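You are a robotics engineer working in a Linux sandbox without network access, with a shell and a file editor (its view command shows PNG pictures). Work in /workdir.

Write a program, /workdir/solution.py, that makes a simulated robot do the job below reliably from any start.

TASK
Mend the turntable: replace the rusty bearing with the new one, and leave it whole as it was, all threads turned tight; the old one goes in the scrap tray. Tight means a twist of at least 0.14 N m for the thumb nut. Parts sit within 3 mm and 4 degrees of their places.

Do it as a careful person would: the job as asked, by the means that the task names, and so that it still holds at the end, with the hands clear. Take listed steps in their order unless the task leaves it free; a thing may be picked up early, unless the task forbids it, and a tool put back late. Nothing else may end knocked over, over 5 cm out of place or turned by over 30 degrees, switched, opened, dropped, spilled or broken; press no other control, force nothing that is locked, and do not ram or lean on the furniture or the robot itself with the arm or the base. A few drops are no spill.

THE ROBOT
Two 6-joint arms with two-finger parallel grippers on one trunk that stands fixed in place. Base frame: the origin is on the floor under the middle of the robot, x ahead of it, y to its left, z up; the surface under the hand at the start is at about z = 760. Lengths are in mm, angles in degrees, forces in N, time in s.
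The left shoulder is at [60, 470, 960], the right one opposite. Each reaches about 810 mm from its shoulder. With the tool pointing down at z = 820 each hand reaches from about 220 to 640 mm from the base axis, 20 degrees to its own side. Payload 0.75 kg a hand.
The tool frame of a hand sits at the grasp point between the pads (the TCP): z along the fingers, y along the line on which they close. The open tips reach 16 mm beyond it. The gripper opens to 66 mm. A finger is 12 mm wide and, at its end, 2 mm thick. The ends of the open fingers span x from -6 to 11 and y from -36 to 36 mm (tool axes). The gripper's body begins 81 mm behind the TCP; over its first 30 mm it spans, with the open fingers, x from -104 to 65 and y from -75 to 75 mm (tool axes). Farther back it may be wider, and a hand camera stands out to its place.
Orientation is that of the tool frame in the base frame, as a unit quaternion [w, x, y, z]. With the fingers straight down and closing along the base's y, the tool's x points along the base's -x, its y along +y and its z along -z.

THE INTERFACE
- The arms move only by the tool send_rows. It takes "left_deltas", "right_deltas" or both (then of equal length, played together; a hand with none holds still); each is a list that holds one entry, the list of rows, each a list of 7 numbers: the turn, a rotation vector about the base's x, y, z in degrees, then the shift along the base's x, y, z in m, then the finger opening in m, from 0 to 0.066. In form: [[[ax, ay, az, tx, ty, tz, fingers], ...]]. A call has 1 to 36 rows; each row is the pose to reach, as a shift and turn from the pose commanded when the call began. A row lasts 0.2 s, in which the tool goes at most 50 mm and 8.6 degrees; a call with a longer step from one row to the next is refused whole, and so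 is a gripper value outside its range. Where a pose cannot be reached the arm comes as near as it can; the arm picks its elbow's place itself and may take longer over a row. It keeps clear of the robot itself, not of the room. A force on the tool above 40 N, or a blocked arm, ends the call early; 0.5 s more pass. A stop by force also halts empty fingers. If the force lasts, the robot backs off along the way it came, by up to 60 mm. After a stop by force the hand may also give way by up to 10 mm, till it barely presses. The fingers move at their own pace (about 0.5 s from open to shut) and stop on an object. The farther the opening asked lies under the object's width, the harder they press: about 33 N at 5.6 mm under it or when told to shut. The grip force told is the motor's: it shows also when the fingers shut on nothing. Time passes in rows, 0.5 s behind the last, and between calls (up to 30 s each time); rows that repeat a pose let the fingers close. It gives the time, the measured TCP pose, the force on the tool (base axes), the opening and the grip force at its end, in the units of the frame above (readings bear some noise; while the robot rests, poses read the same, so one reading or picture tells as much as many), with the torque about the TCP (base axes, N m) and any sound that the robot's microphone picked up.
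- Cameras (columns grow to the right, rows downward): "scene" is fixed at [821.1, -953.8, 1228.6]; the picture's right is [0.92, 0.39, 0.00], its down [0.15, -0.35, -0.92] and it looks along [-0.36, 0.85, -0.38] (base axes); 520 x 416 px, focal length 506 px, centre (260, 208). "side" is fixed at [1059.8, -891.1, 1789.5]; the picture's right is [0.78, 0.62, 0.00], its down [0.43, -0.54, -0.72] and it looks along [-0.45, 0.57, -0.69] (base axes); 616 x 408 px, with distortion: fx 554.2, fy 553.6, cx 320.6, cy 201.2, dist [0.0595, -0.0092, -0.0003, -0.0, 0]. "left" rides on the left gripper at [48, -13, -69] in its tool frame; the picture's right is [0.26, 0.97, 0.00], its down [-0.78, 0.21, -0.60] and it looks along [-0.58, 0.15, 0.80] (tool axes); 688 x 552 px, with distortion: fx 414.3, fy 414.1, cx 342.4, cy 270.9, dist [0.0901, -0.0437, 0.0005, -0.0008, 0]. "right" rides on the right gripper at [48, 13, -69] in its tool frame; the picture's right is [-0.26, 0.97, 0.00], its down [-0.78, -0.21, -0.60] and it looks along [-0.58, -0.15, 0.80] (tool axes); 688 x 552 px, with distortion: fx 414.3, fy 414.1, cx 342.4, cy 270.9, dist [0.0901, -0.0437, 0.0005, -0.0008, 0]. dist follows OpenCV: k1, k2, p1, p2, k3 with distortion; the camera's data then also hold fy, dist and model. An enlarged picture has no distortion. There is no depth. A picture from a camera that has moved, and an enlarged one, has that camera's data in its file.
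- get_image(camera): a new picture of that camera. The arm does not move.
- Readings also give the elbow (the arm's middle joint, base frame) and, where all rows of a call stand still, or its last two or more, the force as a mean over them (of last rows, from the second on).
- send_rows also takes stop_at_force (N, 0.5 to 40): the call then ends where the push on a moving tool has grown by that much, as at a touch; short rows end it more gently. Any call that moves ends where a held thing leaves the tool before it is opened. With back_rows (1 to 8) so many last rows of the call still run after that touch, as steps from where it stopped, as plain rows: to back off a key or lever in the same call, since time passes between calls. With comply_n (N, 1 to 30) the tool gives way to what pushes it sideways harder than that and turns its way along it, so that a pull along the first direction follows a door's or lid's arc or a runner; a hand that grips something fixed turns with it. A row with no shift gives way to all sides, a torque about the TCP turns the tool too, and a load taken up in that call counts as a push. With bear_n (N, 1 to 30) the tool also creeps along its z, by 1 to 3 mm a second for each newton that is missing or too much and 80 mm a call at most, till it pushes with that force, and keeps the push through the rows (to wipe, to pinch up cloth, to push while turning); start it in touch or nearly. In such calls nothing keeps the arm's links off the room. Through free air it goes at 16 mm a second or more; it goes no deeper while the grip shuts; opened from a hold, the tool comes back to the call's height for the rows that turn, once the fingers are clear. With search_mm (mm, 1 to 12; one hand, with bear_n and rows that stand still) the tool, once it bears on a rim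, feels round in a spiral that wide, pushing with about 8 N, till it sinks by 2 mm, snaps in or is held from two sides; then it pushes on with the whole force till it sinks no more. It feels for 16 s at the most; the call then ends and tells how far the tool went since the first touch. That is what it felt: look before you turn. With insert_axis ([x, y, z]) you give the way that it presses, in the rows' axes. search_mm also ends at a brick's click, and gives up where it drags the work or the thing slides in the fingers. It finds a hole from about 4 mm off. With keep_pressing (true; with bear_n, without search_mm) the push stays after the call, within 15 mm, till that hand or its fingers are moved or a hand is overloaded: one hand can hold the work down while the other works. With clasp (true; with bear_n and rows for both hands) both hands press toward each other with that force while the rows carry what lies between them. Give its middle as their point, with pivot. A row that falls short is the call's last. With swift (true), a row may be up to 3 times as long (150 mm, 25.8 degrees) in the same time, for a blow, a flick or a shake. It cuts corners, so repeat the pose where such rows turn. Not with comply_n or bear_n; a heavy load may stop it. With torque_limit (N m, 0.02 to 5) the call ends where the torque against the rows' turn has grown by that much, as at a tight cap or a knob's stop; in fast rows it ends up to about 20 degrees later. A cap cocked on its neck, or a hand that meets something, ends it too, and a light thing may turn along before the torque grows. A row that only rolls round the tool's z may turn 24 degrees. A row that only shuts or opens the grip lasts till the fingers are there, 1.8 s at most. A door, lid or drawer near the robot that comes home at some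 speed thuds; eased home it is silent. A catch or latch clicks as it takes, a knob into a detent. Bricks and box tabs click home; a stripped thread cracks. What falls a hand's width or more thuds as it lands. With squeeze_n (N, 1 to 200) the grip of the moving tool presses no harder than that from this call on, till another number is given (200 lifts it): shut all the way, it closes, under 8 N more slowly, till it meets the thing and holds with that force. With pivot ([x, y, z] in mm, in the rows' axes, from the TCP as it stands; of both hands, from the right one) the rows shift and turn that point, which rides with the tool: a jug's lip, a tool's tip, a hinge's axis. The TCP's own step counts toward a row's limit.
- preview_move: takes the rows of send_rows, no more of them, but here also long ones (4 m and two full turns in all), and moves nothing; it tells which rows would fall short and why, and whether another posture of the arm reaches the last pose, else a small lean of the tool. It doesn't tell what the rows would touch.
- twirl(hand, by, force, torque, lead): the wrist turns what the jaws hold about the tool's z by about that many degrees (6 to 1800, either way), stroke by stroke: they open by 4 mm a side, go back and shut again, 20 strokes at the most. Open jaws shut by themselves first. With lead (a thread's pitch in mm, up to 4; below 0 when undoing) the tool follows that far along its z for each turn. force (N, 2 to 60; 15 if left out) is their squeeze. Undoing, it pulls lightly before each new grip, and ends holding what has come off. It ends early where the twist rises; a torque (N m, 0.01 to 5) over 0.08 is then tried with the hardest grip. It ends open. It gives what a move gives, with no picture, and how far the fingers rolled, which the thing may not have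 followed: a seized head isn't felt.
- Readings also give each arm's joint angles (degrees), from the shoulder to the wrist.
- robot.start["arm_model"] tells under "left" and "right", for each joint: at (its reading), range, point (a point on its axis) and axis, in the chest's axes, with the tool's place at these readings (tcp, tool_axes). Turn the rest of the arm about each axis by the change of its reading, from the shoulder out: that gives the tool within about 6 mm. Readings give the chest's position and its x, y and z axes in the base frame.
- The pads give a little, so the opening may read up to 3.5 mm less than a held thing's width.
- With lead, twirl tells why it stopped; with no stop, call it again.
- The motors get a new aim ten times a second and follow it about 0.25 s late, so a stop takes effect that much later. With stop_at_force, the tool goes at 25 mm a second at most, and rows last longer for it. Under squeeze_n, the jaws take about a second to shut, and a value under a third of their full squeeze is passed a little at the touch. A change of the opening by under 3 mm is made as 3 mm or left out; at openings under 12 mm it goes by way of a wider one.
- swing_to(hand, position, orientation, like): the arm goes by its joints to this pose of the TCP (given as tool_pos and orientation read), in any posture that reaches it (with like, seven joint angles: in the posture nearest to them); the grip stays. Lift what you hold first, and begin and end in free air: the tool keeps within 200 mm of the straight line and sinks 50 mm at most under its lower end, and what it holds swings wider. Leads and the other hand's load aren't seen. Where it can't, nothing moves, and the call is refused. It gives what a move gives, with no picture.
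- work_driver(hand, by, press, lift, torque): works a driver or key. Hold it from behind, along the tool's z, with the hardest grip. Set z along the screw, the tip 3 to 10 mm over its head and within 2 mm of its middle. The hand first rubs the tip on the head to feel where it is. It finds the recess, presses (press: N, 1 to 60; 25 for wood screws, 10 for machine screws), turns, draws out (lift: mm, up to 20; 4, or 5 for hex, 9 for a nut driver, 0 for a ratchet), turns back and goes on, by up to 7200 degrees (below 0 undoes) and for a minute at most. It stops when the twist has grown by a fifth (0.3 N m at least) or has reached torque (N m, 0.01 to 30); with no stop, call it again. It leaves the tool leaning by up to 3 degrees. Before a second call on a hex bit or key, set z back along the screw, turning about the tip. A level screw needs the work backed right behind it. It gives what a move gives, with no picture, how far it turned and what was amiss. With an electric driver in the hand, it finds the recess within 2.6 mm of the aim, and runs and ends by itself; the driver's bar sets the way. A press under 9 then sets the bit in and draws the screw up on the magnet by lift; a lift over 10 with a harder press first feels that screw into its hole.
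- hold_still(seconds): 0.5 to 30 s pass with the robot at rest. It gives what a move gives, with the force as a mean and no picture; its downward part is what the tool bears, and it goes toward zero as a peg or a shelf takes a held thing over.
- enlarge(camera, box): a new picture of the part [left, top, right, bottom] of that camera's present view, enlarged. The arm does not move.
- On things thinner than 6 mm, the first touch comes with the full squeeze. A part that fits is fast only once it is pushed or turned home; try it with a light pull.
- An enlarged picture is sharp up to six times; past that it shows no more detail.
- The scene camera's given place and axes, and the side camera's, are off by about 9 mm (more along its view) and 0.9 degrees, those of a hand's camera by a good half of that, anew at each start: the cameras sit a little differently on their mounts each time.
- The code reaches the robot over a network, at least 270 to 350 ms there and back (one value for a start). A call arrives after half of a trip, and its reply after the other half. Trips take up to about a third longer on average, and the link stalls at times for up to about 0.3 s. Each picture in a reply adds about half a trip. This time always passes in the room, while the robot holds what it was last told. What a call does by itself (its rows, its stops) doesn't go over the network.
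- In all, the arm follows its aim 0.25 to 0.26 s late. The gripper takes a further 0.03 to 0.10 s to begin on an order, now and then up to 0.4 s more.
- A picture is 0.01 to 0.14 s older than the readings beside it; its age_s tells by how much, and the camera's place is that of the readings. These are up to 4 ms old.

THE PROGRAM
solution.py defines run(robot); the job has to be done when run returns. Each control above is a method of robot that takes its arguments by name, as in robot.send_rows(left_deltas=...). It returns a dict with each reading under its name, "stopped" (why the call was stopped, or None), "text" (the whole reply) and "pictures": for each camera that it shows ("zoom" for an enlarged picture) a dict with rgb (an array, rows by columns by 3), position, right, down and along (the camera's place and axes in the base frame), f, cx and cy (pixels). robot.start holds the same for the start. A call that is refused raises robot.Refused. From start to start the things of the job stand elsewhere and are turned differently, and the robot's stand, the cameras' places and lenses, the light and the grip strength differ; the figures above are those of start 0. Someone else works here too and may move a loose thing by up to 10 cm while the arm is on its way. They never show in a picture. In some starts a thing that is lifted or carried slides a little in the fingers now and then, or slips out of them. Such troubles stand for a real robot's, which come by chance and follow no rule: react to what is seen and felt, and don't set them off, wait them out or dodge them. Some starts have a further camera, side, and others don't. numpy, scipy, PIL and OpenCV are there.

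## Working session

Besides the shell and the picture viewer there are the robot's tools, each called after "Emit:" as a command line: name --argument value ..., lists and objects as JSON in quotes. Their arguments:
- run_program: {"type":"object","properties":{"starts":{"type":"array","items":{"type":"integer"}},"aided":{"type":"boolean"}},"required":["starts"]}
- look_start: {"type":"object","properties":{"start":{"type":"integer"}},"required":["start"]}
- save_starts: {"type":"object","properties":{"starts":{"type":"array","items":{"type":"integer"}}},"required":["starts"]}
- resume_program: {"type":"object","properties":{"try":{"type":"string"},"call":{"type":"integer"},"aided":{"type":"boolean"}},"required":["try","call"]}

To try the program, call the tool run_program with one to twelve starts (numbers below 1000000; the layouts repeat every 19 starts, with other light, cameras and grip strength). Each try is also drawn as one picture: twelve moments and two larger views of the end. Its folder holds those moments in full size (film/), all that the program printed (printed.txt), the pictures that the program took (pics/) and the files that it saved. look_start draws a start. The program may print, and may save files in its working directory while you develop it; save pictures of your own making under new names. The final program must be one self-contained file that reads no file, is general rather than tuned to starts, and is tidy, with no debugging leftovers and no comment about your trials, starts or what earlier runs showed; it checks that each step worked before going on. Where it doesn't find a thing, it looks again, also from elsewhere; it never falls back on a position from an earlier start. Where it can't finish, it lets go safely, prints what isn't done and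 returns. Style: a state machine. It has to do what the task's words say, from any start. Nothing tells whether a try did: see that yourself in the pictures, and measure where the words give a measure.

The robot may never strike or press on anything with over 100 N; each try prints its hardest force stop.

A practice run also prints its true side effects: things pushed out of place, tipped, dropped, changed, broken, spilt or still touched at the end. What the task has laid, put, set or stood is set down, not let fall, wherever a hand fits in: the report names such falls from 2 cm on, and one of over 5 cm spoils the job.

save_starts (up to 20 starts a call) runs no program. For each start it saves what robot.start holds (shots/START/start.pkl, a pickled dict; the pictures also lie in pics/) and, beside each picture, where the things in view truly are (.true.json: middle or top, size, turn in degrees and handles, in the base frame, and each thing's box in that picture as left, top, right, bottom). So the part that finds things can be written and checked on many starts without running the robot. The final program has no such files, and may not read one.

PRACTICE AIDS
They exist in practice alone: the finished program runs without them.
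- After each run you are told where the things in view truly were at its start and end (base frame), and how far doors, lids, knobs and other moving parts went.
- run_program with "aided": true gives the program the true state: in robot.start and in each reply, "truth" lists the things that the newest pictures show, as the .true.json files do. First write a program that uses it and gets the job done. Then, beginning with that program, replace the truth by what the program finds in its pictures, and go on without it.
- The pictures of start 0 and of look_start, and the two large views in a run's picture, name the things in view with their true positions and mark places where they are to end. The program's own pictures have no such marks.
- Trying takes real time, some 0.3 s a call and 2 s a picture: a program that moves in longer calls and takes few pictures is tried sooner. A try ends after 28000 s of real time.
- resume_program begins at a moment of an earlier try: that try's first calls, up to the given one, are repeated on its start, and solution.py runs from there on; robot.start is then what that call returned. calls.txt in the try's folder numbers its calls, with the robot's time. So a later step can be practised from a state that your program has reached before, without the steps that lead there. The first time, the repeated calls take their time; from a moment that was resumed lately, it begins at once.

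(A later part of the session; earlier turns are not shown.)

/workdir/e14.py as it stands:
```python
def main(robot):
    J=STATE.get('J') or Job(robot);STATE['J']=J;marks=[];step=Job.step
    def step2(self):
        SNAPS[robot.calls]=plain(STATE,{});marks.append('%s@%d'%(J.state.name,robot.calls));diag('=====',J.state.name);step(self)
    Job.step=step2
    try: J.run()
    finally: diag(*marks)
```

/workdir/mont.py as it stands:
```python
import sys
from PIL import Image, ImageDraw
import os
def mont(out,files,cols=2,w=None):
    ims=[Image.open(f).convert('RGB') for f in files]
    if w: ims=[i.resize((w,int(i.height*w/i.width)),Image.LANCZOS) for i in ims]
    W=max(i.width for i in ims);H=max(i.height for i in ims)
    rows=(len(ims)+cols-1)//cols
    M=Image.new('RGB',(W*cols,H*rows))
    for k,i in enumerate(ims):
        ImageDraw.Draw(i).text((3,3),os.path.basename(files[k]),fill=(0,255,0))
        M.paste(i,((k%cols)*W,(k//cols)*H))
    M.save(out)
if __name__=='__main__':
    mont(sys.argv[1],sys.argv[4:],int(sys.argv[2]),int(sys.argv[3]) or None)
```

Emit:
run_program --starts '[74,75,76,77,78,79,80,81,82,83,84,85]' --aided false

```text
start 74: the program ran to its end; ended at 880 s after 578 calls; force stops 0; side effects: none; picture: runs/040_start74/film.png
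truly, at the start (base frame, mm): turntable foot middle [460.0, 113.0, 824.0], turned -63.0 degrees; new bearing middle [473.0, -48.0, 776.0], turned 171.0 degrees; turntable plate middle [460.0, 113.0, 843.0], turned -63.0 degrees; wooden bat middle [460.0, 113.0, 867.0], turned -63.0 degrees; thumb nut middle [460.0, 113.0, 872.0], turned -63.0 degrees; rusty bearing middle [460.0, 113.0, 816.0], turned -63.0 degrees; whirler scrap top [472.0, -199.0, 774.0], turned 163.0 degrees; scrap tray middle [472.0, -199.0, 783.0], turned 163.0 degrees; repair board middle [508.0, 61.0, 778.0], turned -90.0 degrees
truly, at the end (base frame, mm): turntable foot middle [460.0, 113.0, 824.0], turned -63.0 degrees; new bearing middle [460.0, 114.0, 816.0], turned 175.0 degrees; turntable plate middle [460.0, 114.0, 843.0], turned -64.0 degrees; wooden bat middle [460.0, 113.0, 867.0], turned -64.0 degrees; thumb nut middle [460.0, 113.0, 872.0], turned -15.0 degrees; rusty bearing middle [472.0, -198.0, 780.0], turned 178.0 degrees; whirler scrap top [473.0, -198.0, 774.0], turned 164.0 degrees; scrap tray middle [473.0, -198.0, 783.0], turned 164.0 degrees
The turntable is mended, with a twist of 0.23 N m on its thumb nut.

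start 75: the program ran to its end; ended at 473 s after 321 calls; force stops 0; side effects: whirler rusty was dropped, not set down; picture: runs/040_start75/film.png
truly, at the start (base frame, mm): turntable foot middle [388.0, 110.0, 824.0], turned -68.0 degrees; new bearing middle [362.0, -85.0, 776.0], turned 141.0 degrees; turntable plate middle [388.0, 110.0, 843.0], turned -68.0 degrees; wooden bat middle [388.0, 110.0, 867.0], turned -68.0 degrees; thumb nut middle [388.0, 110.0, 872.0], turned -68.0 degrees; rusty bearing middle [388.0, 110.0, 816.0], turned -68.0 degrees; whirler scrap top [482.0, -65.0, 774.0], turned -88.0 degrees; repair board middle [413.0, 158.0, 778.0], turned -88.0 degrees; scrap tray middle [482.0, -65.0, 783.0], turned -88.0 degrees; painted plate middle [699.0, 82.0, 771.0], turned -90.0 degrees; phone middle [659.0, 383.0, 765.0], turned -126.0 degrees
truly, at the end (base frame, mm): turntable foot middle [388.0, 110.0, 824.0], turned -68.0 degrees; new bearing middle [362.0, -85.0, 776.0], turned 141.0 degrees; turntable plate middle [309.0, 262.0, 792.0], turned -62.0 degrees; wooden bat middle [454.0, 379.0, 806.0], turned -69.0 degrees; thumb nut middle [519.0, 242.0, 776.0], turned -55.0 degrees; rusty bearing middle [389.0, 111.0, 816.0], turned -73.0 degrees; whirler scrap top [482.0, -65.0, 774.0], turned -88.0 degrees; turntable leaflet middle [386.0, -430.0, 893.0], turned -87.0 degrees; repair board middle [413.0, 157.0, 778.0], turned -88.0 degrees
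Trouble while trying to put the rusty bearing in the scrap tray: the rusty bearing is not where it was
Trouble while trying to put the rusty bearing in the scrap tray: the rusty bearing is not where it was
Trouble while trying to put the rusty bearing in the scrap tray: the rusty bearing is nowhere to be seen
Trouble while trying to put the rusty bearing in the scrap tray: the rusty bearing is not where it was
Trouble while trying to put the rusty bearing in the scrap tray: the rusty bearing slipped out of the fingers
Trouble while trying to put the rusty bearing in the scrap tray: the rusty bearing is not where it was
Not done: put the rusty bearing in the scrap tray; fit the new bearing; put the plate back; put the thumb nut back; tighten the thumb nut; put the bat back; check the work and clear the hands.

start 76: the program ran to its end; ended at 814 s after 547 calls; force stops 0; side effects: none; picture: runs/040_start76/film.png
truly, at the start (base frame, mm): turntable foot middle [419.0, 77.0, 824.0], turned -111.0 degrees; new bearing middle [366.0, -64.0, 776.0], turned -105.0 degrees; turntable plate middle [419.0, 77.0, 843.0], turned -111.0 degrees; wooden bat middle [419.0, 77.0, 867.0], turned -111.0 degrees; thumb nut middle [419.0, 77.0, 872.0], turned -111.0 degrees; rusty bearing middle [419.0, 77.0, 816.0], turned -111.0 degrees; whirler scrap top [462.0, -90.0, 774.0], turned -92.0 degrees; repair board middle [410.0, 136.0, 778.0], turned -92.0 degrees; scrap tray middle [462.0, -90.0, 783.0], turned -92.0 degrees; turntable leaflet middle [379.0, -419.0, 893.0], turned -88.0 degrees; phone middle [659.0, 383.0, 765.0], turned -126.0 degrees
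truly, at the end (base frame, mm): turntable foot middle [419.0, 76.0, 824.0], turned -111.0 degrees; new bearing middle [420.0, 76.0, 816.0], turned -135.0 degrees; turntable plate middle [420.0, 76.0, 843.0], turned -112.0 degrees; wooden bat middle [420.0, 75.0, 867.0], turned -112.0 degrees; thumb nut middle [419.0, 76.0, 872.0], turned -110.0 degrees; rusty bearing middle [463.0, -90.0, 780.0], turned 115.0 degrees; whirler scrap top [463.0, -91.0, 774.0], turned -92.0 degrees; turntable leaflet middle [379.0, -419.0, 893.0], turned -88.0 degrees; repair board middle [410.0, 136.0, 778.0], turned -92.0 degrees
Trouble while trying to put the rusty bearing in the scrap tray: the rusty bearing is not where it was
The turntable is mended, with a twist of 0.25 N m on its thumb nut.

start 77: the program ran to its end; ended at 773 s after 542 calls; force stops 0; side effects: none; picture: runs/040_start77/film.png
truly, at the start (base frame, mm): turntable foot middle [386.0, 135.0, 824.0], turned -58.0 degrees; new bearing middle [362.0, -49.0, 776.0], turned 17.0 degrees; turntable plate middle [386.0, 135.0, 843.0], turned -58.0 degrees; wooden bat middle [386.0, 135.0, 867.0], turned -58.0 degrees; thumb nut middle [386.0, 135.0, 872.0], turned -58.0 degrees; rusty bearing middle [386.0, 135.0, 816.0], turned -58.0 degrees; whirler scrap top [466.0, -79.0, 774.0], turned -89.0 degrees; scrap tray middle [466.0, -79.0, 783.0], turned -89.0 degrees; repair board middle [404.0, 145.0, 778.0], turned -89.0 degrees; turntable leaflet middle [357.0, -445.0, 893.0], turned -90.0 degrees; phone middle [659.0, 383.0, 765.0], turned -126.0 degrees
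truly, at the end (base frame, mm): turntable foot middle [386.0, 134.0, 824.0], turned -58.0 degrees; new bearing middle [386.0, 134.0, 816.0], turned 1.0 degrees; turntable plate middle [386.0, 134.0, 843.0], turned -59.0 degrees; wooden bat middle [387.0, 133.0, 867.0], turned -58.0 degrees; thumb nut middle [386.0, 134.0, 872.0], turned -18.0 degrees; rusty bearing middle [464.0, -79.0, 780.0], turned -57.0 degrees; whirler scrap top [467.0, -78.0, 774.0], turned -89.0 degrees; turntable leaflet middle [357.0, -445.0, 893.0], turned -90.0 degrees; repair board middle [404.0, 145.0, 778.0], turned -89.0 degrees
The turntable is mended, with a twist of 0.24 N m on its thumb nut.

start 78: the program ran to its end; ended at 841 s after 567 calls; force stops 0; side effects: none; picture: runs/040_start78/film.png
truly, at the start (base frame, mm): turntable foot middle [398.0, 103.0, 824.0], turned -113.0 degrees; new bearing middle [371.0, -119.0, 776.0], turned 93.0 degrees; turntable plate middle [398.0, 103.0, 843.0], turned -113.0 degrees; wooden bat middle [398.0, 103.0, 867.0], turned -113.0 degrees; thumb nut middle [398.0, 103.0, 872.0], turned -113.0 degrees; rusty bearing middle [398.0, 103.0, 816.0], turned -113.0 degrees; whirler scrap top [464.0, -155.0, 774.0], turned -92.0 degrees; scrap tray middle [464.0, -155.0, 783.0], turned -92.0 degrees; repair board middle [413.0, 72.0, 778.0], turned -92.0 degrees; turntable leaflet middle [391.0, -484.0, 893.0], turned -87.0 degrees; painted plate middle [699.0, -17.0, 771.0], turned -90.0 degrees
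truly, at the end (base frame, mm): turntable foot middle [397.0, 103.0, 824.0], turned -113.0 degrees; new bearing middle [398.0, 102.0, 816.0], turned 92.0 degrees; turntable plate middle [397.0, 102.0, 843.0], turned -115.0 degrees; wooden bat middle [398.0, 103.0, 867.0], turned -114.0 degrees; thumb nut middle [397.0, 103.0, 872.0], turned -133.0 degrees; rusty bearing middle [466.0, -155.0, 780.0], turned -142.0 degrees; whirler scrap top [465.0, -154.0, 774.0], turned -92.0 degrees; turntable leaflet middle [391.0, -484.0, 893.0], turned -87.0 degrees; scrap tray middle [465.0, -154.0, 783.0], turned -92.0 degrees
The turntable is mended, with a twist of 0.23 N m on its thumb nut.

start 79: the program ran to its end; ended at 793 s after 561 calls; force stops 0; side effects: none; picture: runs/040_start79/film.png
truly, at the start (base frame, mm): turntable foot middle [356.0, 59.0, 824.0], turned -69.0 degrees; new bearing middle [314.0, -217.0, 776.0], turned -10.0 degrees; turntable plate middle [356.0, 59.0, 843.0], turned -69.0 degrees; wooden bat middle [356.0, 59.0, 867.0], turned -69.0 degrees; thumb nut middle [356.0, 59.0, 872.0], turned -69.0 degrees; rusty bearing middle [356.0, 59.0, 816.0], turned -69.0 degrees; whirler scrap top [412.0, -198.0, 774.0], turned -91.0 degrees; repair board middle [354.0, 28.0, 778.0], turned -91.0 degrees; scrap tray middle [412.0, -198.0, 783.0], turned -91.0 degrees; phone middle [609.0, 233.0, 765.0], turned -126.0 degrees
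truly, at the end (base frame, mm): turntable foot middle [355.0, 59.0, 824.0], turned -69.0 degrees; new bearing middle [356.0, 58.0, 816.0], turned 16.0 degrees; turntable plate middle [355.0, 58.0, 843.0], turned -71.0 degrees; wooden bat middle [356.0, 58.0, 867.0], turned -71.0 degrees; thumb nut middle [355.0, 59.0, 872.0], turned -37.0 degrees; rusty bearing middle [412.0, -198.0, 780.0], turned -100.0 degrees; whirler scrap top [413.0, -197.0, 774.0], turned -91.0 degrees; scrap tray middle [413.0, -197.0, 783.0], turned -91.0 degrees; turntable leaflet middle [351.0, -530.0, 893.0], turned -93.0 degrees; repair board middle [354.0, 28.0, 778.0], turned -91.0 degrees
The turntable is mended, with a twist of 0.24 N m on its thumb nut.

start 80: the program ran to its end; ended at 731 s after 514 calls; force stops 0; side effects: none; picture: runs/040_start80/film.png
truly, at the start (base frame, mm): turntable foot middle [310.0, 62.0, 824.0], turned -96.0 degrees; new bearing middle [445.0, 38.0, 776.0], turned -150.0 degrees; turntable plate middle [310.0, 62.0, 843.0], turned -96.0 degrees; wooden bat middle [310.0, 62.0, 867.0], turned -96.0 degrees; thumb nut middle [310.0, 62.0, 872.0], turned -96.0 degrees; whirler scrap top [330.0, -118.0, 774.0], turned 1.0 degrees; scrap tray middle [330.0, -118.0, 783.0], turned 1.0 degrees; repair board middle [364.0, 123.0, 778.0], turned -92.0 degrees; turntable leaflet middle [317.0, -464.0, 893.0], turned -90.0 degrees; braided cord middle [633.0, -310.0, 766.0]
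truly, at the end (base frame, mm): turntable foot middle [311.0, 62.0, 824.0], turned -96.0 degrees; new bearing middle [311.0, 62.0, 816.0], turned -151.0 degrees; turntable plate middle [311.0, 62.0, 843.0], turned -98.0 degrees; wooden bat middle [311.0, 61.0, 867.0], turned -96.0 degrees; thumb nut middle [311.0, 62.0, 872.0], turned -86.0 degrees; rusty bearing middle [326.0, -121.0, 780.0], turned -96.0 degrees; whirler scrap top [330.0, -117.0, 774.0], turned 1.0 degrees; turntable leaflet middle [317.0, -464.0, 893.0], turned -90.0 degrees; scrap tray middle [330.0, -117.0, 783.0], turned 1.0 degrees; repair board middle [364.0, 122.0, 778.0], turned -92.0 degrees
The turntable is mended, with a twist of 0.24 N m on its thumb nut.

start 81: the program ran to its end; ended at 757 s after 526 calls; force stops 0; side effects: none; picture: runs/040_start81/film.png
truly, at the start (base frame, mm): turntable foot middle [336.0, 39.0, 824.0], turned -147.0 degrees; new bearing middle [330.0, -101.0, 776.0], turned 15.0 degrees; turntable plate middle [336.0, 39.0, 843.0], turned -147.0 degrees; wooden bat middle [336.0, 39.0, 867.0], turned -147.0 degrees; thumb nut middle [336.0, 39.0, 872.0], turned -147.0 degrees; rusty bearing middle [336.0, 39.0, 816.0], turned -147.0 degrees; whirler scrap top [414.0, -170.0, 774.0], turned -92.0 degrees; repair board middle [360.0, 57.0, 778.0], turned -92.0 degrees; scrap tray middle [414.0, -170.0, 783.0], turned -92.0 degrees; phone middle [609.0, 283.0, 765.0], turned -126.0 degrees; painted plate middle [649.0, -18.0, 771.0], turned -90.0 degrees; palette middle [749.0, 142.0, 766.0], turned -52.0 degrees; turntable leaflet middle [352.0, -547.0, 893.0], turned -88.0 degrees
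truly, at the end (base frame, mm): turntable foot middle [336.0, 39.0, 824.0], turned -147.0 degrees; new bearing middle [336.0, 38.0, 816.0], turned 14.0 degrees; turntable plate middle [336.0, 39.0, 843.0], turned -146.0 degrees; wooden bat middle [337.0, 38.0, 867.0], turned -147.0 degrees; thumb nut middle [336.0, 39.0, 872.0], turned -107.0 degrees; rusty bearing middle [414.0, -169.0, 780.0], turned -132.0 degrees; whirler scrap top [415.0, -170.0, 774.0], turned -92.0 degrees; scrap tray middle [415.0, -170.0, 783.0], turned -92.0 degrees; turntable leaflet middle [352.0, -547.0, 893.0], turned -88.0 degrees; repair board middle [360.0, 57.0, 778.0], turned -91.0 degrees
The turntable is mended, with a twist of 0.23 N m on its thumb nut.

start 82: the program ran to its end; ended at 749 s after 539 calls; force stops 0; side effects: none; picture: runs/040_start82/film.png
truly, at the start (base frame, mm): turntable foot middle [434.0, 106.0, 824.0], turned -99.0 degrees; new bearing middle [339.0, -79.0, 776.0], turned 154.0 degrees; turntable plate middle [434.0, 106.0, 843.0], turned -99.0 degrees; wooden bat middle [434.0, 106.0, 867.0], turned -99.0 degrees; thumb nut middle [434.0, 106.0, 872.0], turned -99.0 degrees; rusty bearing middle [434.0, 106.0, 816.0], turned -99.0 degrees; whirler scrap top [478.0, -68.0, 774.0], turned 94.0 degrees; repair board middle [410.0, 36.0, 778.0], turned -93.0 degrees; scrap tray middle [478.0, -68.0, 783.0], turned 94.0 degrees; phone middle [659.0, 283.0, 765.0], turned -126.0 degrees
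truly, at the end (base frame, mm): turntable foot middle [434.0, 106.0, 824.0], turned -99.0 degrees; new bearing middle [434.0, 106.0, 816.0], turned 178.0 degrees; turntable plate middle [434.0, 106.0, 843.0], turned -96.0 degrees; wooden bat middle [434.0, 106.0, 867.0], turned -101.0 degrees; thumb nut middle [434.0, 106.0, 872.0], turned -57.0 degrees; rusty bearing middle [480.0, -67.0, 780.0], turned -94.0 degrees; whirler scrap top [478.0, -67.0, 774.0], turned 94.0 degrees; turntable leaflet middle [375.0, -510.0, 893.0], turned -92.0 degrees
The turntable is mended, with a twist of 0.24 N m on its thumb nut.

start 83: the program ran to its end; ended at 865 s after 593 calls; force stops 0; side effects: none; picture: runs/040_start83/film.png
truly, at the start (base frame, mm): turntable foot middle [372.0, 39.0, 824.0], turned -84.0 degrees; new bearing middle [494.0, -50.0, 776.0], turned -99.0 degrees; turntable plate middle [372.0, 39.0, 843.0], turned -84.0 degrees; wooden bat middle [372.0, 39.0, 867.0], turned -84.0 degrees; thumb nut middle [372.0, 39.0, 872.0], turned -84.0 degrees; rusty bearing middle [372.0, 39.0, 816.0], turned -84.0 degrees; whirler scrap top [476.0, -158.0, 774.0], turned -90.0 degrees; repair board middle [418.0, 68.0, 778.0], turned -90.0 degrees; scrap tray middle [476.0, -158.0, 783.0], turned -90.0 degrees; phone middle [659.0, 283.0, 765.0], turned -126.0 degrees; turntable leaflet middle [385.0, -535.0, 893.0], turned -87.0 degrees
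truly, at the end (base frame, mm): turntable foot middle [372.0, 38.0, 824.0], turned -84.0 degrees; new bearing middle [372.0, 38.0, 816.0], turned -134.0 degrees; turntable plate middle [372.0, 38.0, 843.0], turned -87.0 degrees; wooden bat middle [373.0, 37.0, 867.0], turned -83.0 degrees; thumb nut middle [372.0, 38.0, 872.0], turned -55.0 degrees; rusty bearing middle [476.0, -157.0, 780.0], turned -67.0 degrees; whirler scrap top [476.0, -158.0, 774.0], turned -90.0 degrees; turntable leaflet middle [385.0, -535.0, 893.0], turned -87.0 degrees
Trouble while trying to put the plate back: the plate slipped out of the fingers
The turntable is mended, with a twist of 0.24 N m on its thumb nut.

start 84: the program ran to its end; ended at 839 s after 581 calls; force stops 0; side effects: none; picture: runs/040_start84/film.png
truly, at the start (base frame, mm): turntable foot middle [434.0, 73.0, 824.0], turned -108.0 degrees; new bearing middle [374.0, -150.0, 776.0], turned -100.0 degrees; turntable plate middle [434.0, 73.0, 843.0], turned -108.0 degrees; wooden bat middle [434.0, 73.0, 867.0], turned -108.0 degrees; thumb nut middle [434.0, 73.0, 872.0], turned -108.0 degrees; rusty bearing middle [434.0, 73.0, 816.0], turned -108.0 degrees; whirler scrap top [462.0, -177.0, 774.0], turned -90.0 degrees; repair board middle [401.0, 47.0, 778.0], turned -90.0 degrees; scrap tray middle [462.0, -177.0, 783.0], turned -90.0 degrees; phone middle [659.0, 283.0, 765.0], turned -126.0 degrees
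truly, at the end (base frame, mm): turntable foot middle [434.0, 72.0, 824.0], turned -109.0 degrees; new bearing middle [434.0, 72.0, 816.0], turned -108.0 degrees; turntable plate middle [433.0, 72.0, 843.0], turned -118.0 degrees; wooden bat middle [434.0, 71.0, 867.0], turned -109.0 degrees; thumb nut middle [434.0, 72.0, 872.0], turned -92.0 degrees; rusty bearing middle [463.0, -175.0, 780.0], turned -123.0 degrees; whirler scrap top [463.0, -177.0, 774.0], turned -90.0 degrees; turntable leaflet middle [374.0, -554.0, 893.0], turned -89.0 degrees; scrap tray middle [463.0, -177.0, 783.0], turned -90.0 degrees
The turntable is mended, with a twist of 0.23 N m on its thumb nut.

start 85: the program ran to its end; ended at 805 s after 549 calls; force stops 0; side effects: none; picture: runs/040_start85/film.png
truly, at the start (base frame, mm): turntable foot middle [367.0, 71.0, 824.0], turned -93.0 degrees; new bearing middle [352.0, -70.0, 776.0], turned -5.0 degrees; turntable plate middle [367.0, 71.0, 843.0], turned -93.0 degrees; wooden bat middle [367.0, 71.0, 867.0], turned -93.0 degrees; thumb nut middle [367.0, 71.0, 872.0], turned -93.0 degrees; rusty bearing middle [367.0, 71.0, 816.0], turned -93.0 degrees; whirler scrap top [465.0, -159.0, 774.0], turned -91.0 degrees; scrap tray middle [465.0, -159.0, 783.0], turned -91.0 degrees; repair board middle [409.0, 67.0, 778.0], turned -91.0 degrees; turntable leaflet middle [386.0, -528.0, 893.0], turned -95.0 degrees
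truly, at the end (base frame, mm): turntable foot middle [366.0, 71.0, 824.0], turned -94.0 degrees; new bearing middle [366.0, 71.0, 816.0], turned -5.0 degrees; turntable plate middle [366.0, 71.0, 843.0], turned -92.0 degrees; wooden bat middle [366.0, 70.0, 867.0], turned -93.0 degrees; thumb nut middle [366.0, 71.0, 872.0], turned -132.0 degrees; rusty bearing middle [465.0, -159.0, 780.0], turned -77.0 degrees; whirler scrap top [465.0, -159.0, 774.0], turned -91.0 degrees; turntable leaflet middle [386.0, -528.0, 893.0], turned -95.0 degrees; repair board middle [409.0, 67.0, 778.0], turned -91.0 degrees; scrap tray middle [465.0, -159.0, 783.0], turned -91.0 degrees
The turntable is mended, with a twist of 0.24 N m on its thumb nut.
```

```bash
cd /workdir; cat pc.py; ls runs/040_start75/pics | grep png | tail -60 | tr '\n' ' '; grep -n get_image runs/040_start75/calls.txt | tail -42 | tr '\n' ';'
```

```text
# pc.py RUN CALL... -> montage of the pictures taken at these calls
import sys,subprocess,pickle,glob,os
run='runs/'+sys.argv[1];L=pickle.load(open(run+'/log.pkl','rb'));S=[e for e in L if e['kind']=='shot']
F=sorted([f for f in glob.glob(run+'/pics/*.png')],key=lambda f:int(os.path.basename(f).split('_')[0]))[-len(S):]
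M={e['call']:f for e,f in zip(S,F)};fs=[M[int(c)] for c in sys.argv[2:]]
subprocess.run(['python3','mont.py','tmp/m.png',str(min(len(fs),3)),'460']+fs)
061_left.png 071_left.png 076_left.png 089_left.png 093_left.png 095_left.png 102_left.png 115_left.png 124_left.png 134_left.png 143_left.png 152_left.png 164_left.png 173_left.png 182_left.png 186_left.png 189_left.png 191_left.png 200_left.png 203_left.png 207_left.png 218_left.png 222_left.png 224_left.png 235_left.png 239_left.png 250_left.png 253_left.png 258_left.png 260_left.png 262_left.png 264_left.png 266_left.png 268_left.png 271_left.png 274_left.png 278_left.png 280_left.png 282_left.png 285_left.png 287_left.png 289_left.png 291_left.png 293_left.png 297_right.png 299_right.png 302_left.png 304_left.png 308_left.png 310_left.png 313_left.png 315_left.png 324_left.png 327_left.png 330_left.png 332_left.png 340_left.png 353_left.png 355_left.png 358_left.png 168:168 258.7 s get_image;170:170 260.3 s get_image;174:174 266.4 s get_image;184:184 276.9 s get_image;188:188 282.3 s get_image;190:190 284.4 s get_image;200:200 295.0 s get_image;204:204 300.9 s get_image;214:214 311.5 s get_image;217:217 316.8 s get_image;221:221 322.2 s get_image;223:223 324.6 s get_image;225:225 327.9 s get_image;227:227 330.5 s get_image;229:229 333.4 s get_image;231:231 337.2 s get_image;233:233 339.8 s get_image;236:236 345.2 s get_image;240:240 351.1 s get_image;242:242 354.0 s get_image;244:244 356.6 s get_image;246:246 360.0 s get_image;248:248 363.7 s get_image;250:250 366.5 s get_image;252:252 369.6 s get_image;254:254 372.9 s get_image;257:257 379.8 s get_image;259:259 384.2 s get_image;262:262 391.3 s get_image;264:264 394.6 s get_image;267:267 400.2 s get_image;269:269 402.5 s get_image;272:272 407.9 s get_image;274:274 410.0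 s get_image;283:283 420.4 s get_image;285:285 423.1 s get_image;288:288 429.2 s get_image;290:290 431.3 s get_image;298:298 439.7 s get_image;310:310 455.1 s get_image;312:312 457.6 s get_image;315:315 463.9 s get_image;
```

```bash
cd /workdir/runs/040_start75/pics && python3 ../../../mont.py ../../../tmp/m.png 3 500 253_left.png 258_left.png 260_left.png 262_left.png 264_left.png 266_left.png 327_left.png 330_left.png 358_left.png
```

```text
(no output)
```

View /workdir/tmp/m.png

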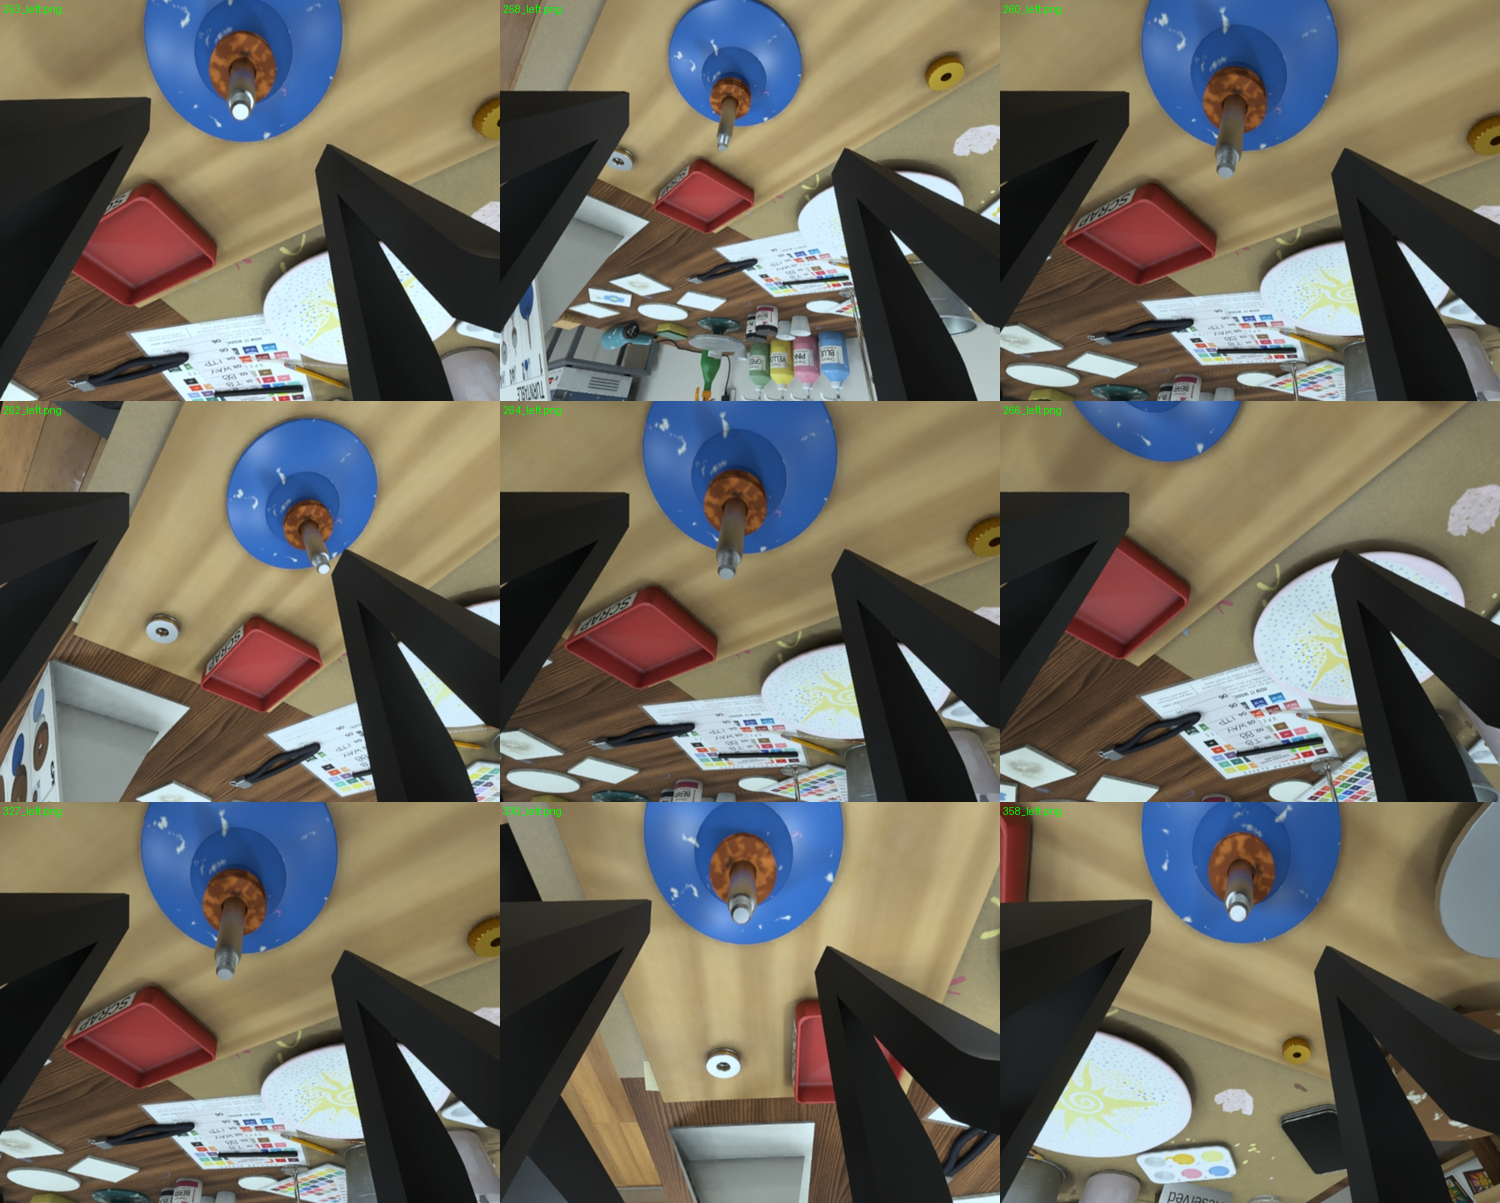

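```bash
cd /workdir && ./mk.sh e14.py && cat dev.py an14.py hs.py dg.sh && cat an23.py an24.py | head -70
```

```text
import glob,pickle,json,os
for f in sorted(glob.glob('/workdir/src/[a-f]_*.py')): exec(compile(open(f).read(),f,'exec'))
np.set_printoptions(suppress=True,precision=2,linewidth=200)
def picture(f):
    p=json.load(open(f[:-4]+'.json'));p['rgb']=cv2.imread(f)[...,::-1].copy();return p
def pics(run): return sorted(glob.glob(run+'/pics/*.png'),key=lambda f:int(os.path.basename(f).split('_')[0]))
def loadrun(run):
    L=pickle.load(open(run+'/log.pkl','rb'));P=[e for e in L if e['kind']=='pic'];F=[f for f in pics(run) if '/000_' not in f]
    for e,f in zip(P,F): e['file']=f;e['view']=View(picture(f))
    return L,P
def draw(view,ptsets,out=None,gamma=0.8,scale=1):
    im=(255*(view.rgb[...,::-1]/255)**gamma).astype(np.uint8).copy();im[view.hidden>0]//=2
    im=cv2.resize(im,None,fx=scale,fy=scale,interpolation=cv2.INTER_CUBIC)
    for k,P in enumerate(ptsets):
        for u in (view.pixels(P)+0.5)*scale-0.5: cv2.circle(im,(int(u[0]*16),int(u[1]*16)),14,[(0,255,0),(255,0,255),(255,255,0)][k%3],-1,cv2.LINE_AA,4)
    if out: cv2.imwrite(out,im)
    return im
def tile(ims,cols,out,w=None):
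    if w: ims=[cv2.resize(i,(w,int(i.shape[0]*w/i.shape[1])),interpolation=cv2.INTER_AREA) for i in ims]
    H=max(i.shape[0] for i in ims);W=max(i.shape[1] for i in ims);M=np.zeros((H*((len(ims)+cols-1)//cols),W*cols,3),np.uint8)
    for k,i in enumerate(ims): M[k//cols*H:k//cols*H+i.shape[0],k%cols*W:k%cols*W+i.shape[1]]=i
    cv2.imwrite(out,M)
def views_of(run,test=lambda e:True):
    L,P=loadrun(run);out=[]
    for e in P:
        v=e['view'];v.pose=Pose(*e['cam']);v.mount=Pose(*e['mount']);v.opening=e['w'];v.e=e
        if test(e):
            for h in finger_hulls(e['w']): v.hide(v.mount.to_inner(h))
            out.append(v)
    T={t['name']:t for t in L[0]['r'].get('truth') or []}
    return out,T
class FakeRobot:
    def __init__(s,start): s.start=start
def arm_of(run,side,cls=None,*a):
    L=pickle.load(open(run+'/log.pkl','rb'));st=dict(L[0]['r']);st['pictures']={k:picture(run+'/pics/000_%s.png'%k) for k in('left','right')}
    return (cls or Arm)(FakeRobot(st),side,*a)
# an14.py RUN PART CALL... : crop with fitted outline
import sys
exec(open('dev.py').read())
def view_at(run,call):
    L=pickle.load(open(run+'/log.pkl','rb'));S=[e for e in L if e['kind']=='shot'];F=pics(run)[-len(S):]
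    k=[e['call'] for e in S].index(call);e=[e for e in L if e['kind']=='pic' and e['call']==call][0]
    v=View(picture(F[k]));v.pose=Pose(*e['cam']);v.mount=Pose(*e['mount']);v.opening=e['w'];v.truth={t['name']:t for t in S[k]['truth'] or []}
    for h in finger_hulls(e['w']): v.hide(v.mount.to_inner(h))
    return v
def crop(v,P,part,size=150,scale=3,show=True):
    im=draw(v,[v.pose.to_inner(P.to_outer(part.outline(P.to_inner(v.pose.p))[0]))] if show else [],scale=scale)
    u=(v.project(P.p)*scale).astype(int);h=size*scale//2
    return np.pad(im,((h,h),(h,h),(0,0)))[u[1]:u[1]+2*h,u[0]:u[0]+2*h]
if __name__=='__main__':
    part=globals()[sys.argv[2]];ims=[[],[]]
    for c in sys.argv[3:]:
        v=view_at('runs/'+sys.argv[1],int(c));t=v.truth[{'foot':'turntable foot','plate':'turntable plate'}.get(part.name,part.name)]
        P=search(v,part,Pose([*t['centre'][:2],t['foot_top_z'][1]]),30);print(P.p,t['foot_top_z'])
        size=int(3.2*part.radius*414/np.linalg.norm(P.p-v.pose.p))
        for k in (0,1): ims[k].append(cv2.resize(crop(v,P,part,size,4,k),(400,400),interpolation=cv2.INTER_AREA))
    tile(ims[0]+ims[1],len(ims[0]),'tmp/m.png')
# hs.py RUN... : least supports of check_hold and sight, per part
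import sys,re,collections
R=collections.defaultdict(list)
for run in sys.argv[1:]:
    D=open(run+'/diag.txt').read().splitlines()
    for a,b in zip(D,D[1:]):
        k=a.split()[1]
        if k in('hold','sight') and 'fits' in b and 'NONE' not in a:
            m=re.search(r"\('(\w+)', ([\d.]+), ([\d.]+)\)",b);R[k,m[1]].append((float(m[2]),run[5:]+'/'+a.split()[0]))
for k,v in sorted(R.items()): print(*k,len(v),' '.join('%.2f@%s'%x for x in sorted(v)[:3]))
#!/bin/bash
# dg.sh RUN FROM TO [grep -v pattern]
grep -v '>>' runs/$1/diag.txt | sed 's/array//g' | awk -v a=$2 -v b=$3 '$1>=a && $1<=b' | grep -v -i -E "${4:-XXXX}" | cut -c1-170
import pickle,numpy as np
R=pickle.load(open('tmp/feat.pkl','rb'))
C={'thumb nut':lambda r,g,b:g>240 or g*g>1.3*r*b,'rusty bearing':lambda r,g,b:r>1.5*g and g>1.35*b,'new bearing':lambda r,g,b:max(r,g,b)<1.45*min(r,g,b)}
for n in ['thumb nut','rusty bearing','new bearing','plate','wooden bat','foot']:
    S=[r for r in R if r['part']==n and len(r['col'])>0 and r['vis']>.3]
    for r in S: r['q']=(r['sup']+r['ag'])/2;r['ok']=C.get(n,lambda *a:True)(*np.median(r['col'],0))
    f=lambda r:'%.2f@%s/%d'%(r['q'],r['run'][5:8]+r['run'][-2:],r['call'])
    print(n,'hist true ok',np.histogram([r['q'] for r in S if r['true'] and r['ok']],np.arange(.35,1.01,.05))[0])
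    print('   false ok',*[f(r) for r in sorted([r for r in S if not r['true'] and r['ok']],key=lambda r:-r['q'])[:7]])
    print('   true, bad colour',*[f(r) for r in sorted([r for r in S if r['true'] and not r['ok']],key=lambda r:-r['q'])[:5]])
    print('   true .5-.63',*[f(r) for r in sorted([r for r in S if r['true'] and r['ok'] and .5<r['q']<.63],key=lambda r:r['q'])[::3][:9]])
for n in C:
    S=sorted([r for r in R if r['part']==n and 'q' in r and r['true'] and not r['ok'] and r['q']>.66],key=lambda r:-r['q'])
    print(n,len(S),*['%s%d/%d'%(np.median(r['col'],0).astype(int),len(r['col']),r['call']) for r in S[:12]])
S=[r for r in R if r['part']=='thumb nut' and 'q' in r and not r['true'] and r['q']>.52]
print(*['%.2f%s'%(r['q'],np.median(r['col'],0).astype(int)) for r in sorted(S,key=lambda r:-r['q'])[:24]])
# least matches of logged sightings and holds; bat in survey
import sys,glob,re,collections
exec(open('an14.py').read().split("if __name__")[0]);cv2.setNumThreads(1)
from multiprocessing import Pool
P={p.name:p for p in (FOOT,OLD,NEW,PLATE,NUT,BAT)}
def work(run):
    L=pickle.load(open(run+'/log.pkl','rb'));S=[e for e in L if e['kind']=='shot'];F=pics(run)[-len(S):];FF={s['call']:(f,s) for s,f in zip(S,F)};E={e['call']:e for e in L if e['kind']=='pic'};out=[]
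    def V(c):
        e=E[c];v=View(picture(FF[c][0]));v.pose=Pose(*e['cam']);M=Pose(*e['mount'])
        for h in finger_hulls(e['w']): v.hide(M.to_inner(h))
        return v,M
    A=lambda s:np.array(s.split(),float)
    for l in open(run+'/diag.txt'):
        m=re.match(r'(\d+) (sight) \w+ (.*?) \[(.*?)\] ax \[(.*?)\] d \[(.*?)\]',l) or re.match(r'(\d+) (hold) (.*?) \[(.*?)\] ax \[(.*?)\] world ax \[.*?\] d \[(.*?)\]',l)
        if not m or np.abs(A(m[6])).max()>25: continue
        c=int(m[1]);v,M=V(c);part=P[m[3]];a=np.radians(A(m[5]))
        if m[2]=='sight': g=Pose(A(m[4]),turn_onto(UP,unit(np.append(a,1))))
        else: g=v.pose*M.inverse()*Pose(A(m[4]),turn_onto(-UP,np.append(a,-np.sqrt(1-a@a)))@np.diag([-1.,1,-1]))
        s=refine(v,part,g,(3,3,3),2,(3,2));out.append((m[2],part.name,s.match,part.has_its_colour(v,s.pose),run[5:8]+run[-2:]+'/%d'%c))
    for c in E:
        t={t['name']:t for t in FF[c][1]['truth'] or []}.get('wooden bat')
        if c<45 and t and c%3==0:
            v,M=V(c);g=Pose([*t['centre'][:2],878])
            fs=[refine(v,BAT,k,(50,50,10),5,(10,6,4,2,2),Pose(at_height(k.p,878))) for k in candidates(v,BAT,g,150,20,8)];fs=[s for s in fs if s.visible>.3]
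            if fs:
                b=max(fs,key=lambda s:s.match)
                if gap(b.pose.p,g.p)<50 and b.visible>.5: out.append(('survey','bat',b.match,True,run[5:8]+run[-2:]+'/%d'%c))
                out+=[('survey','-false',-s.match,True,run[5:8]+run[-2:]+'/%d'%c) for s in fs if gap(s.pose.p,g.p)>50]
    return out
with Pool(2) as p: R=sum(p.map(work,sorted(glob.glob('runs/03[134]_*')),1),[])
G=collections.defaultdict(list)
for k,n,q,ok,t in R: G[k,n].append((q,t,ok))
for k,v in sorted(G.items()): print(*k,len(v),*['%.2f@%s'%x[:2] for x in sorted(v)[:4]],'| bad colour',[x[1] for x in v if not x[2]][:5])
```

Emit:
run_program --starts '[75]' --aided true

```text
start 75: the program ran to its end; ended at 823 s after 572 calls; force stops 0; side effects: none; picture: runs/041_start75/film.png
truly, at the start (base frame, mm): turntable foot middle [388.0, 110.0, 824.0], turned -68.0 degrees; new bearing middle [362.0, -85.0, 776.0], turned 141.0 degrees; turntable plate middle [388.0, 110.0, 843.0], turned -68.0 degrees; wooden bat middle [388.0, 110.0, 867.0], turned -68.0 degrees; thumb nut middle [388.0, 110.0, 872.0], turned -68.0 degrees; rusty bearing middle [388.0, 110.0, 816.0], turned -68.0 degrees; whirler scrap top [482.0, -65.0, 774.0], turned -88.0 degrees; repair board middle [413.0, 158.0, 778.0], turned -88.0 degrees; scrap tray middle [482.0, -65.0, 783.0], turned -88.0 degrees; painted plate middle [699.0, 82.0, 771.0], turned -90.0 degrees; phone middle [659.0, 383.0, 765.0], turned -126.0 degrees
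truly, at the end (base frame, mm): turntable foot middle [388.0, 110.0, 824.0], turned -68.0 degrees; new bearing middle [388.0, 111.0, 816.0], turned 147.0 degrees; turntable plate middle [389.0, 110.0, 843.0], turned -64.0 degrees; wooden bat middle [389.0, 109.0, 867.0], turned -68.0 degrees; thumb nut middle [388.0, 110.0, 872.0], turned -71.0 degrees; rusty bearing middle [482.0, -66.0, 780.0], turned -70.0 degrees; whirler scrap top [482.0, -65.0, 774.0], turned -88.0 degrees; turntable leaflet middle [386.0, -430.0, 893.0], turned -87.0 degrees; repair board middle [413.0, 157.0, 778.0], turned -88.0 degrees
Trouble while trying to put the rusty bearing in the scrap tray: the rusty bearing is not where it was
Trouble while trying to put the rusty bearing in the scrap tray: the rusty bearing is not where it was
The turntable is mended, with a twist of 0.24 N m on its thumb nut.
```

```bash
cd /workdir && grep -n -A1 -E "(sight|hold).* rusty" runs/041_start75/diag.txt | sed 's/array//g' | cut -c1-170; python3 hs.py runs/03[1-7]_start* 2>/dev/null | grep -E "rus|new|thu"
```

```text
219:223 sight left rusty bearing [412.02 117.36 821.03] ax [-1.    0.78] d [24.02  7.36  0.03] true (([388., 110., 821.]), 0)
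220-223      fits [('rus', 0.69, 1.0), ('rus', 0.68, 1.0), ('rus', 0.57, 1.0)]
--
222:225 sight left rusty bearing NONE d None true (([388., 110., 821.]), 0)
223-225      fits [('rus', 0.67, 1.0), ('rus', 0.67, 1.0), ('rus', 0.67, 1.0)]
--
238:243 sight left rusty bearing NONE d None true (([388., 110., 821.]), 0)
239-243      fits [('rus', 0.69, 1.0), ('rus', 0.69, 1.0), ('rus', 0.66, 1.0)]
--
245:252 sight left rusty bearing [411.82 117.35 821.21] ax [-1.77  0.23] d [23.82  7.35  0.21] true (([388., 110., 821.]), 0)
246-252      fits [('rus', 0.7, 1.0), ('rus', 0.7, 1.0), ('rus', 0.69, 1.0)]
--
248:254 sight left rusty bearing [411.61 117.13 820.57] ax [-2.16  0.38] d [23.61  7.13 -0.43] true (([388., 110., 821.]), 0)
249-254      fits [('rus', 0.66, 1.0), ('rus', 0.66, 1.0), ('rus', 0.65, 1.0)]
--
261:266 hold rusty bearing [2.01 0.01 5.48] ax [ 0.22 -0.01] world ax [-0.1   0.11] d [23.85  7.16 -1.4 ] true (([389., 109., 901.]), 0) w 33.5
262-266      fits [('rus', 0.78, 0.85), ('rus', 0.78, 0.85), ('rus', 0.78, 0.85)]
--
265:270 hold rusty bearing [ 2.02 -0.01  5.44] ax [ 0.18 -0.13] world ax [ 0.13 -0.02] d [26.49  4.74 -0.23] true (([316.,  -7., 812.]), 0) w 33.5
266-270      fits [('rus', 0.86, 0.85), ('rus', 0.86, 0.85), ('rus', 0.86, 0.85)]
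--
275:280 sight left rusty bearing [343.92  -2.41 780.97] ax [ 0.1  -0.53] d [25.92  5.59 -0.03] true (([318.,  -8., 781.]), 0)
276-280      fits [('rus', 0.89, 1.0), ('rus', 0.89, 1.0), ('rus', 0.89, 1.0)]
--
279:284 sight right rusty bearing [333.37  -6.09 782.  ] ax [ 0.11 -0.41] d [15.37  1.91  1.  ] true (([318.,  -8., 781.]), 0)
280-284      fits [('rus', 0.89, 1.0), ('rus', 0.89, 1.0), ('rus', 0.89, 1.0)]
--
282:286 sight right rusty bearing [333.85  -5.24 780.22] ax [-0.02 -0.34] d [15.85  2.76 -0.78] true (([318.,  -8., 781.]), 0)
283-286      fits [('rus', 0.81, 1.0), ('rus', 0.81, 1.0), ('rus', 0.81, 1.0)]
--
291:295 hold rusty bearing [ 0.76 -0.07  7.43] ax [-7.75 -0.24] world ax [-0.07  0.02] d [16.03  2.56 -1.78] true (([318.,  -9., 793.]), 0) w 33.5
292-295      fits [('rus', 0.78, 0.82), ('rus', 0.78, 0.82), ('rus', 0.78, 0.82)]
--
295:299 hold rusty bearing [ 0.76 -0.05  7.47] ax [-7.76 -0.22] world ax [0.19 0.19] d [14.66 -5.85 -1.82] true (([481., -66., 842.]), 0) w 33.3
296-299      fits [('rus', 0.81, 0.82), ('rus', 0.81, 0.82), ('rus', 0.47, 0.89)]
--
305:309 sight right rusty bearing [496.11 -71.26 783.28] ax [ 0.3  -0.12] d [14.11 -6.26 -1.72] true (([482., -65., 785.]), 0)
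306-309      fits [('rus', 0.81, 1.0), ('rus', 0.73, 1.0), ('rus', 0.48, 1.0)]
hold new 81 0.61@037_start70/355 0.71@036_start61/290 0.71@036_start69/329
hold rus 127 0.70@036_start53/267 0.71@035_start42/243 0.72@037_start71/301
hold thu 127 0.75@036_start68/170 0.76@036_start62/175 0.76@036_start62/396
sight new 196 0.64@034_start41/344 0.64@036_start48/344 0.64@036_start67/346
sight rus 194 0.60@036_start53/227 0.62@034_start41/218 0.62@034_start58/208
sight thu 992 0.56@034_start42/375 0.59@034_start43/243 0.62@034_start42/433
```

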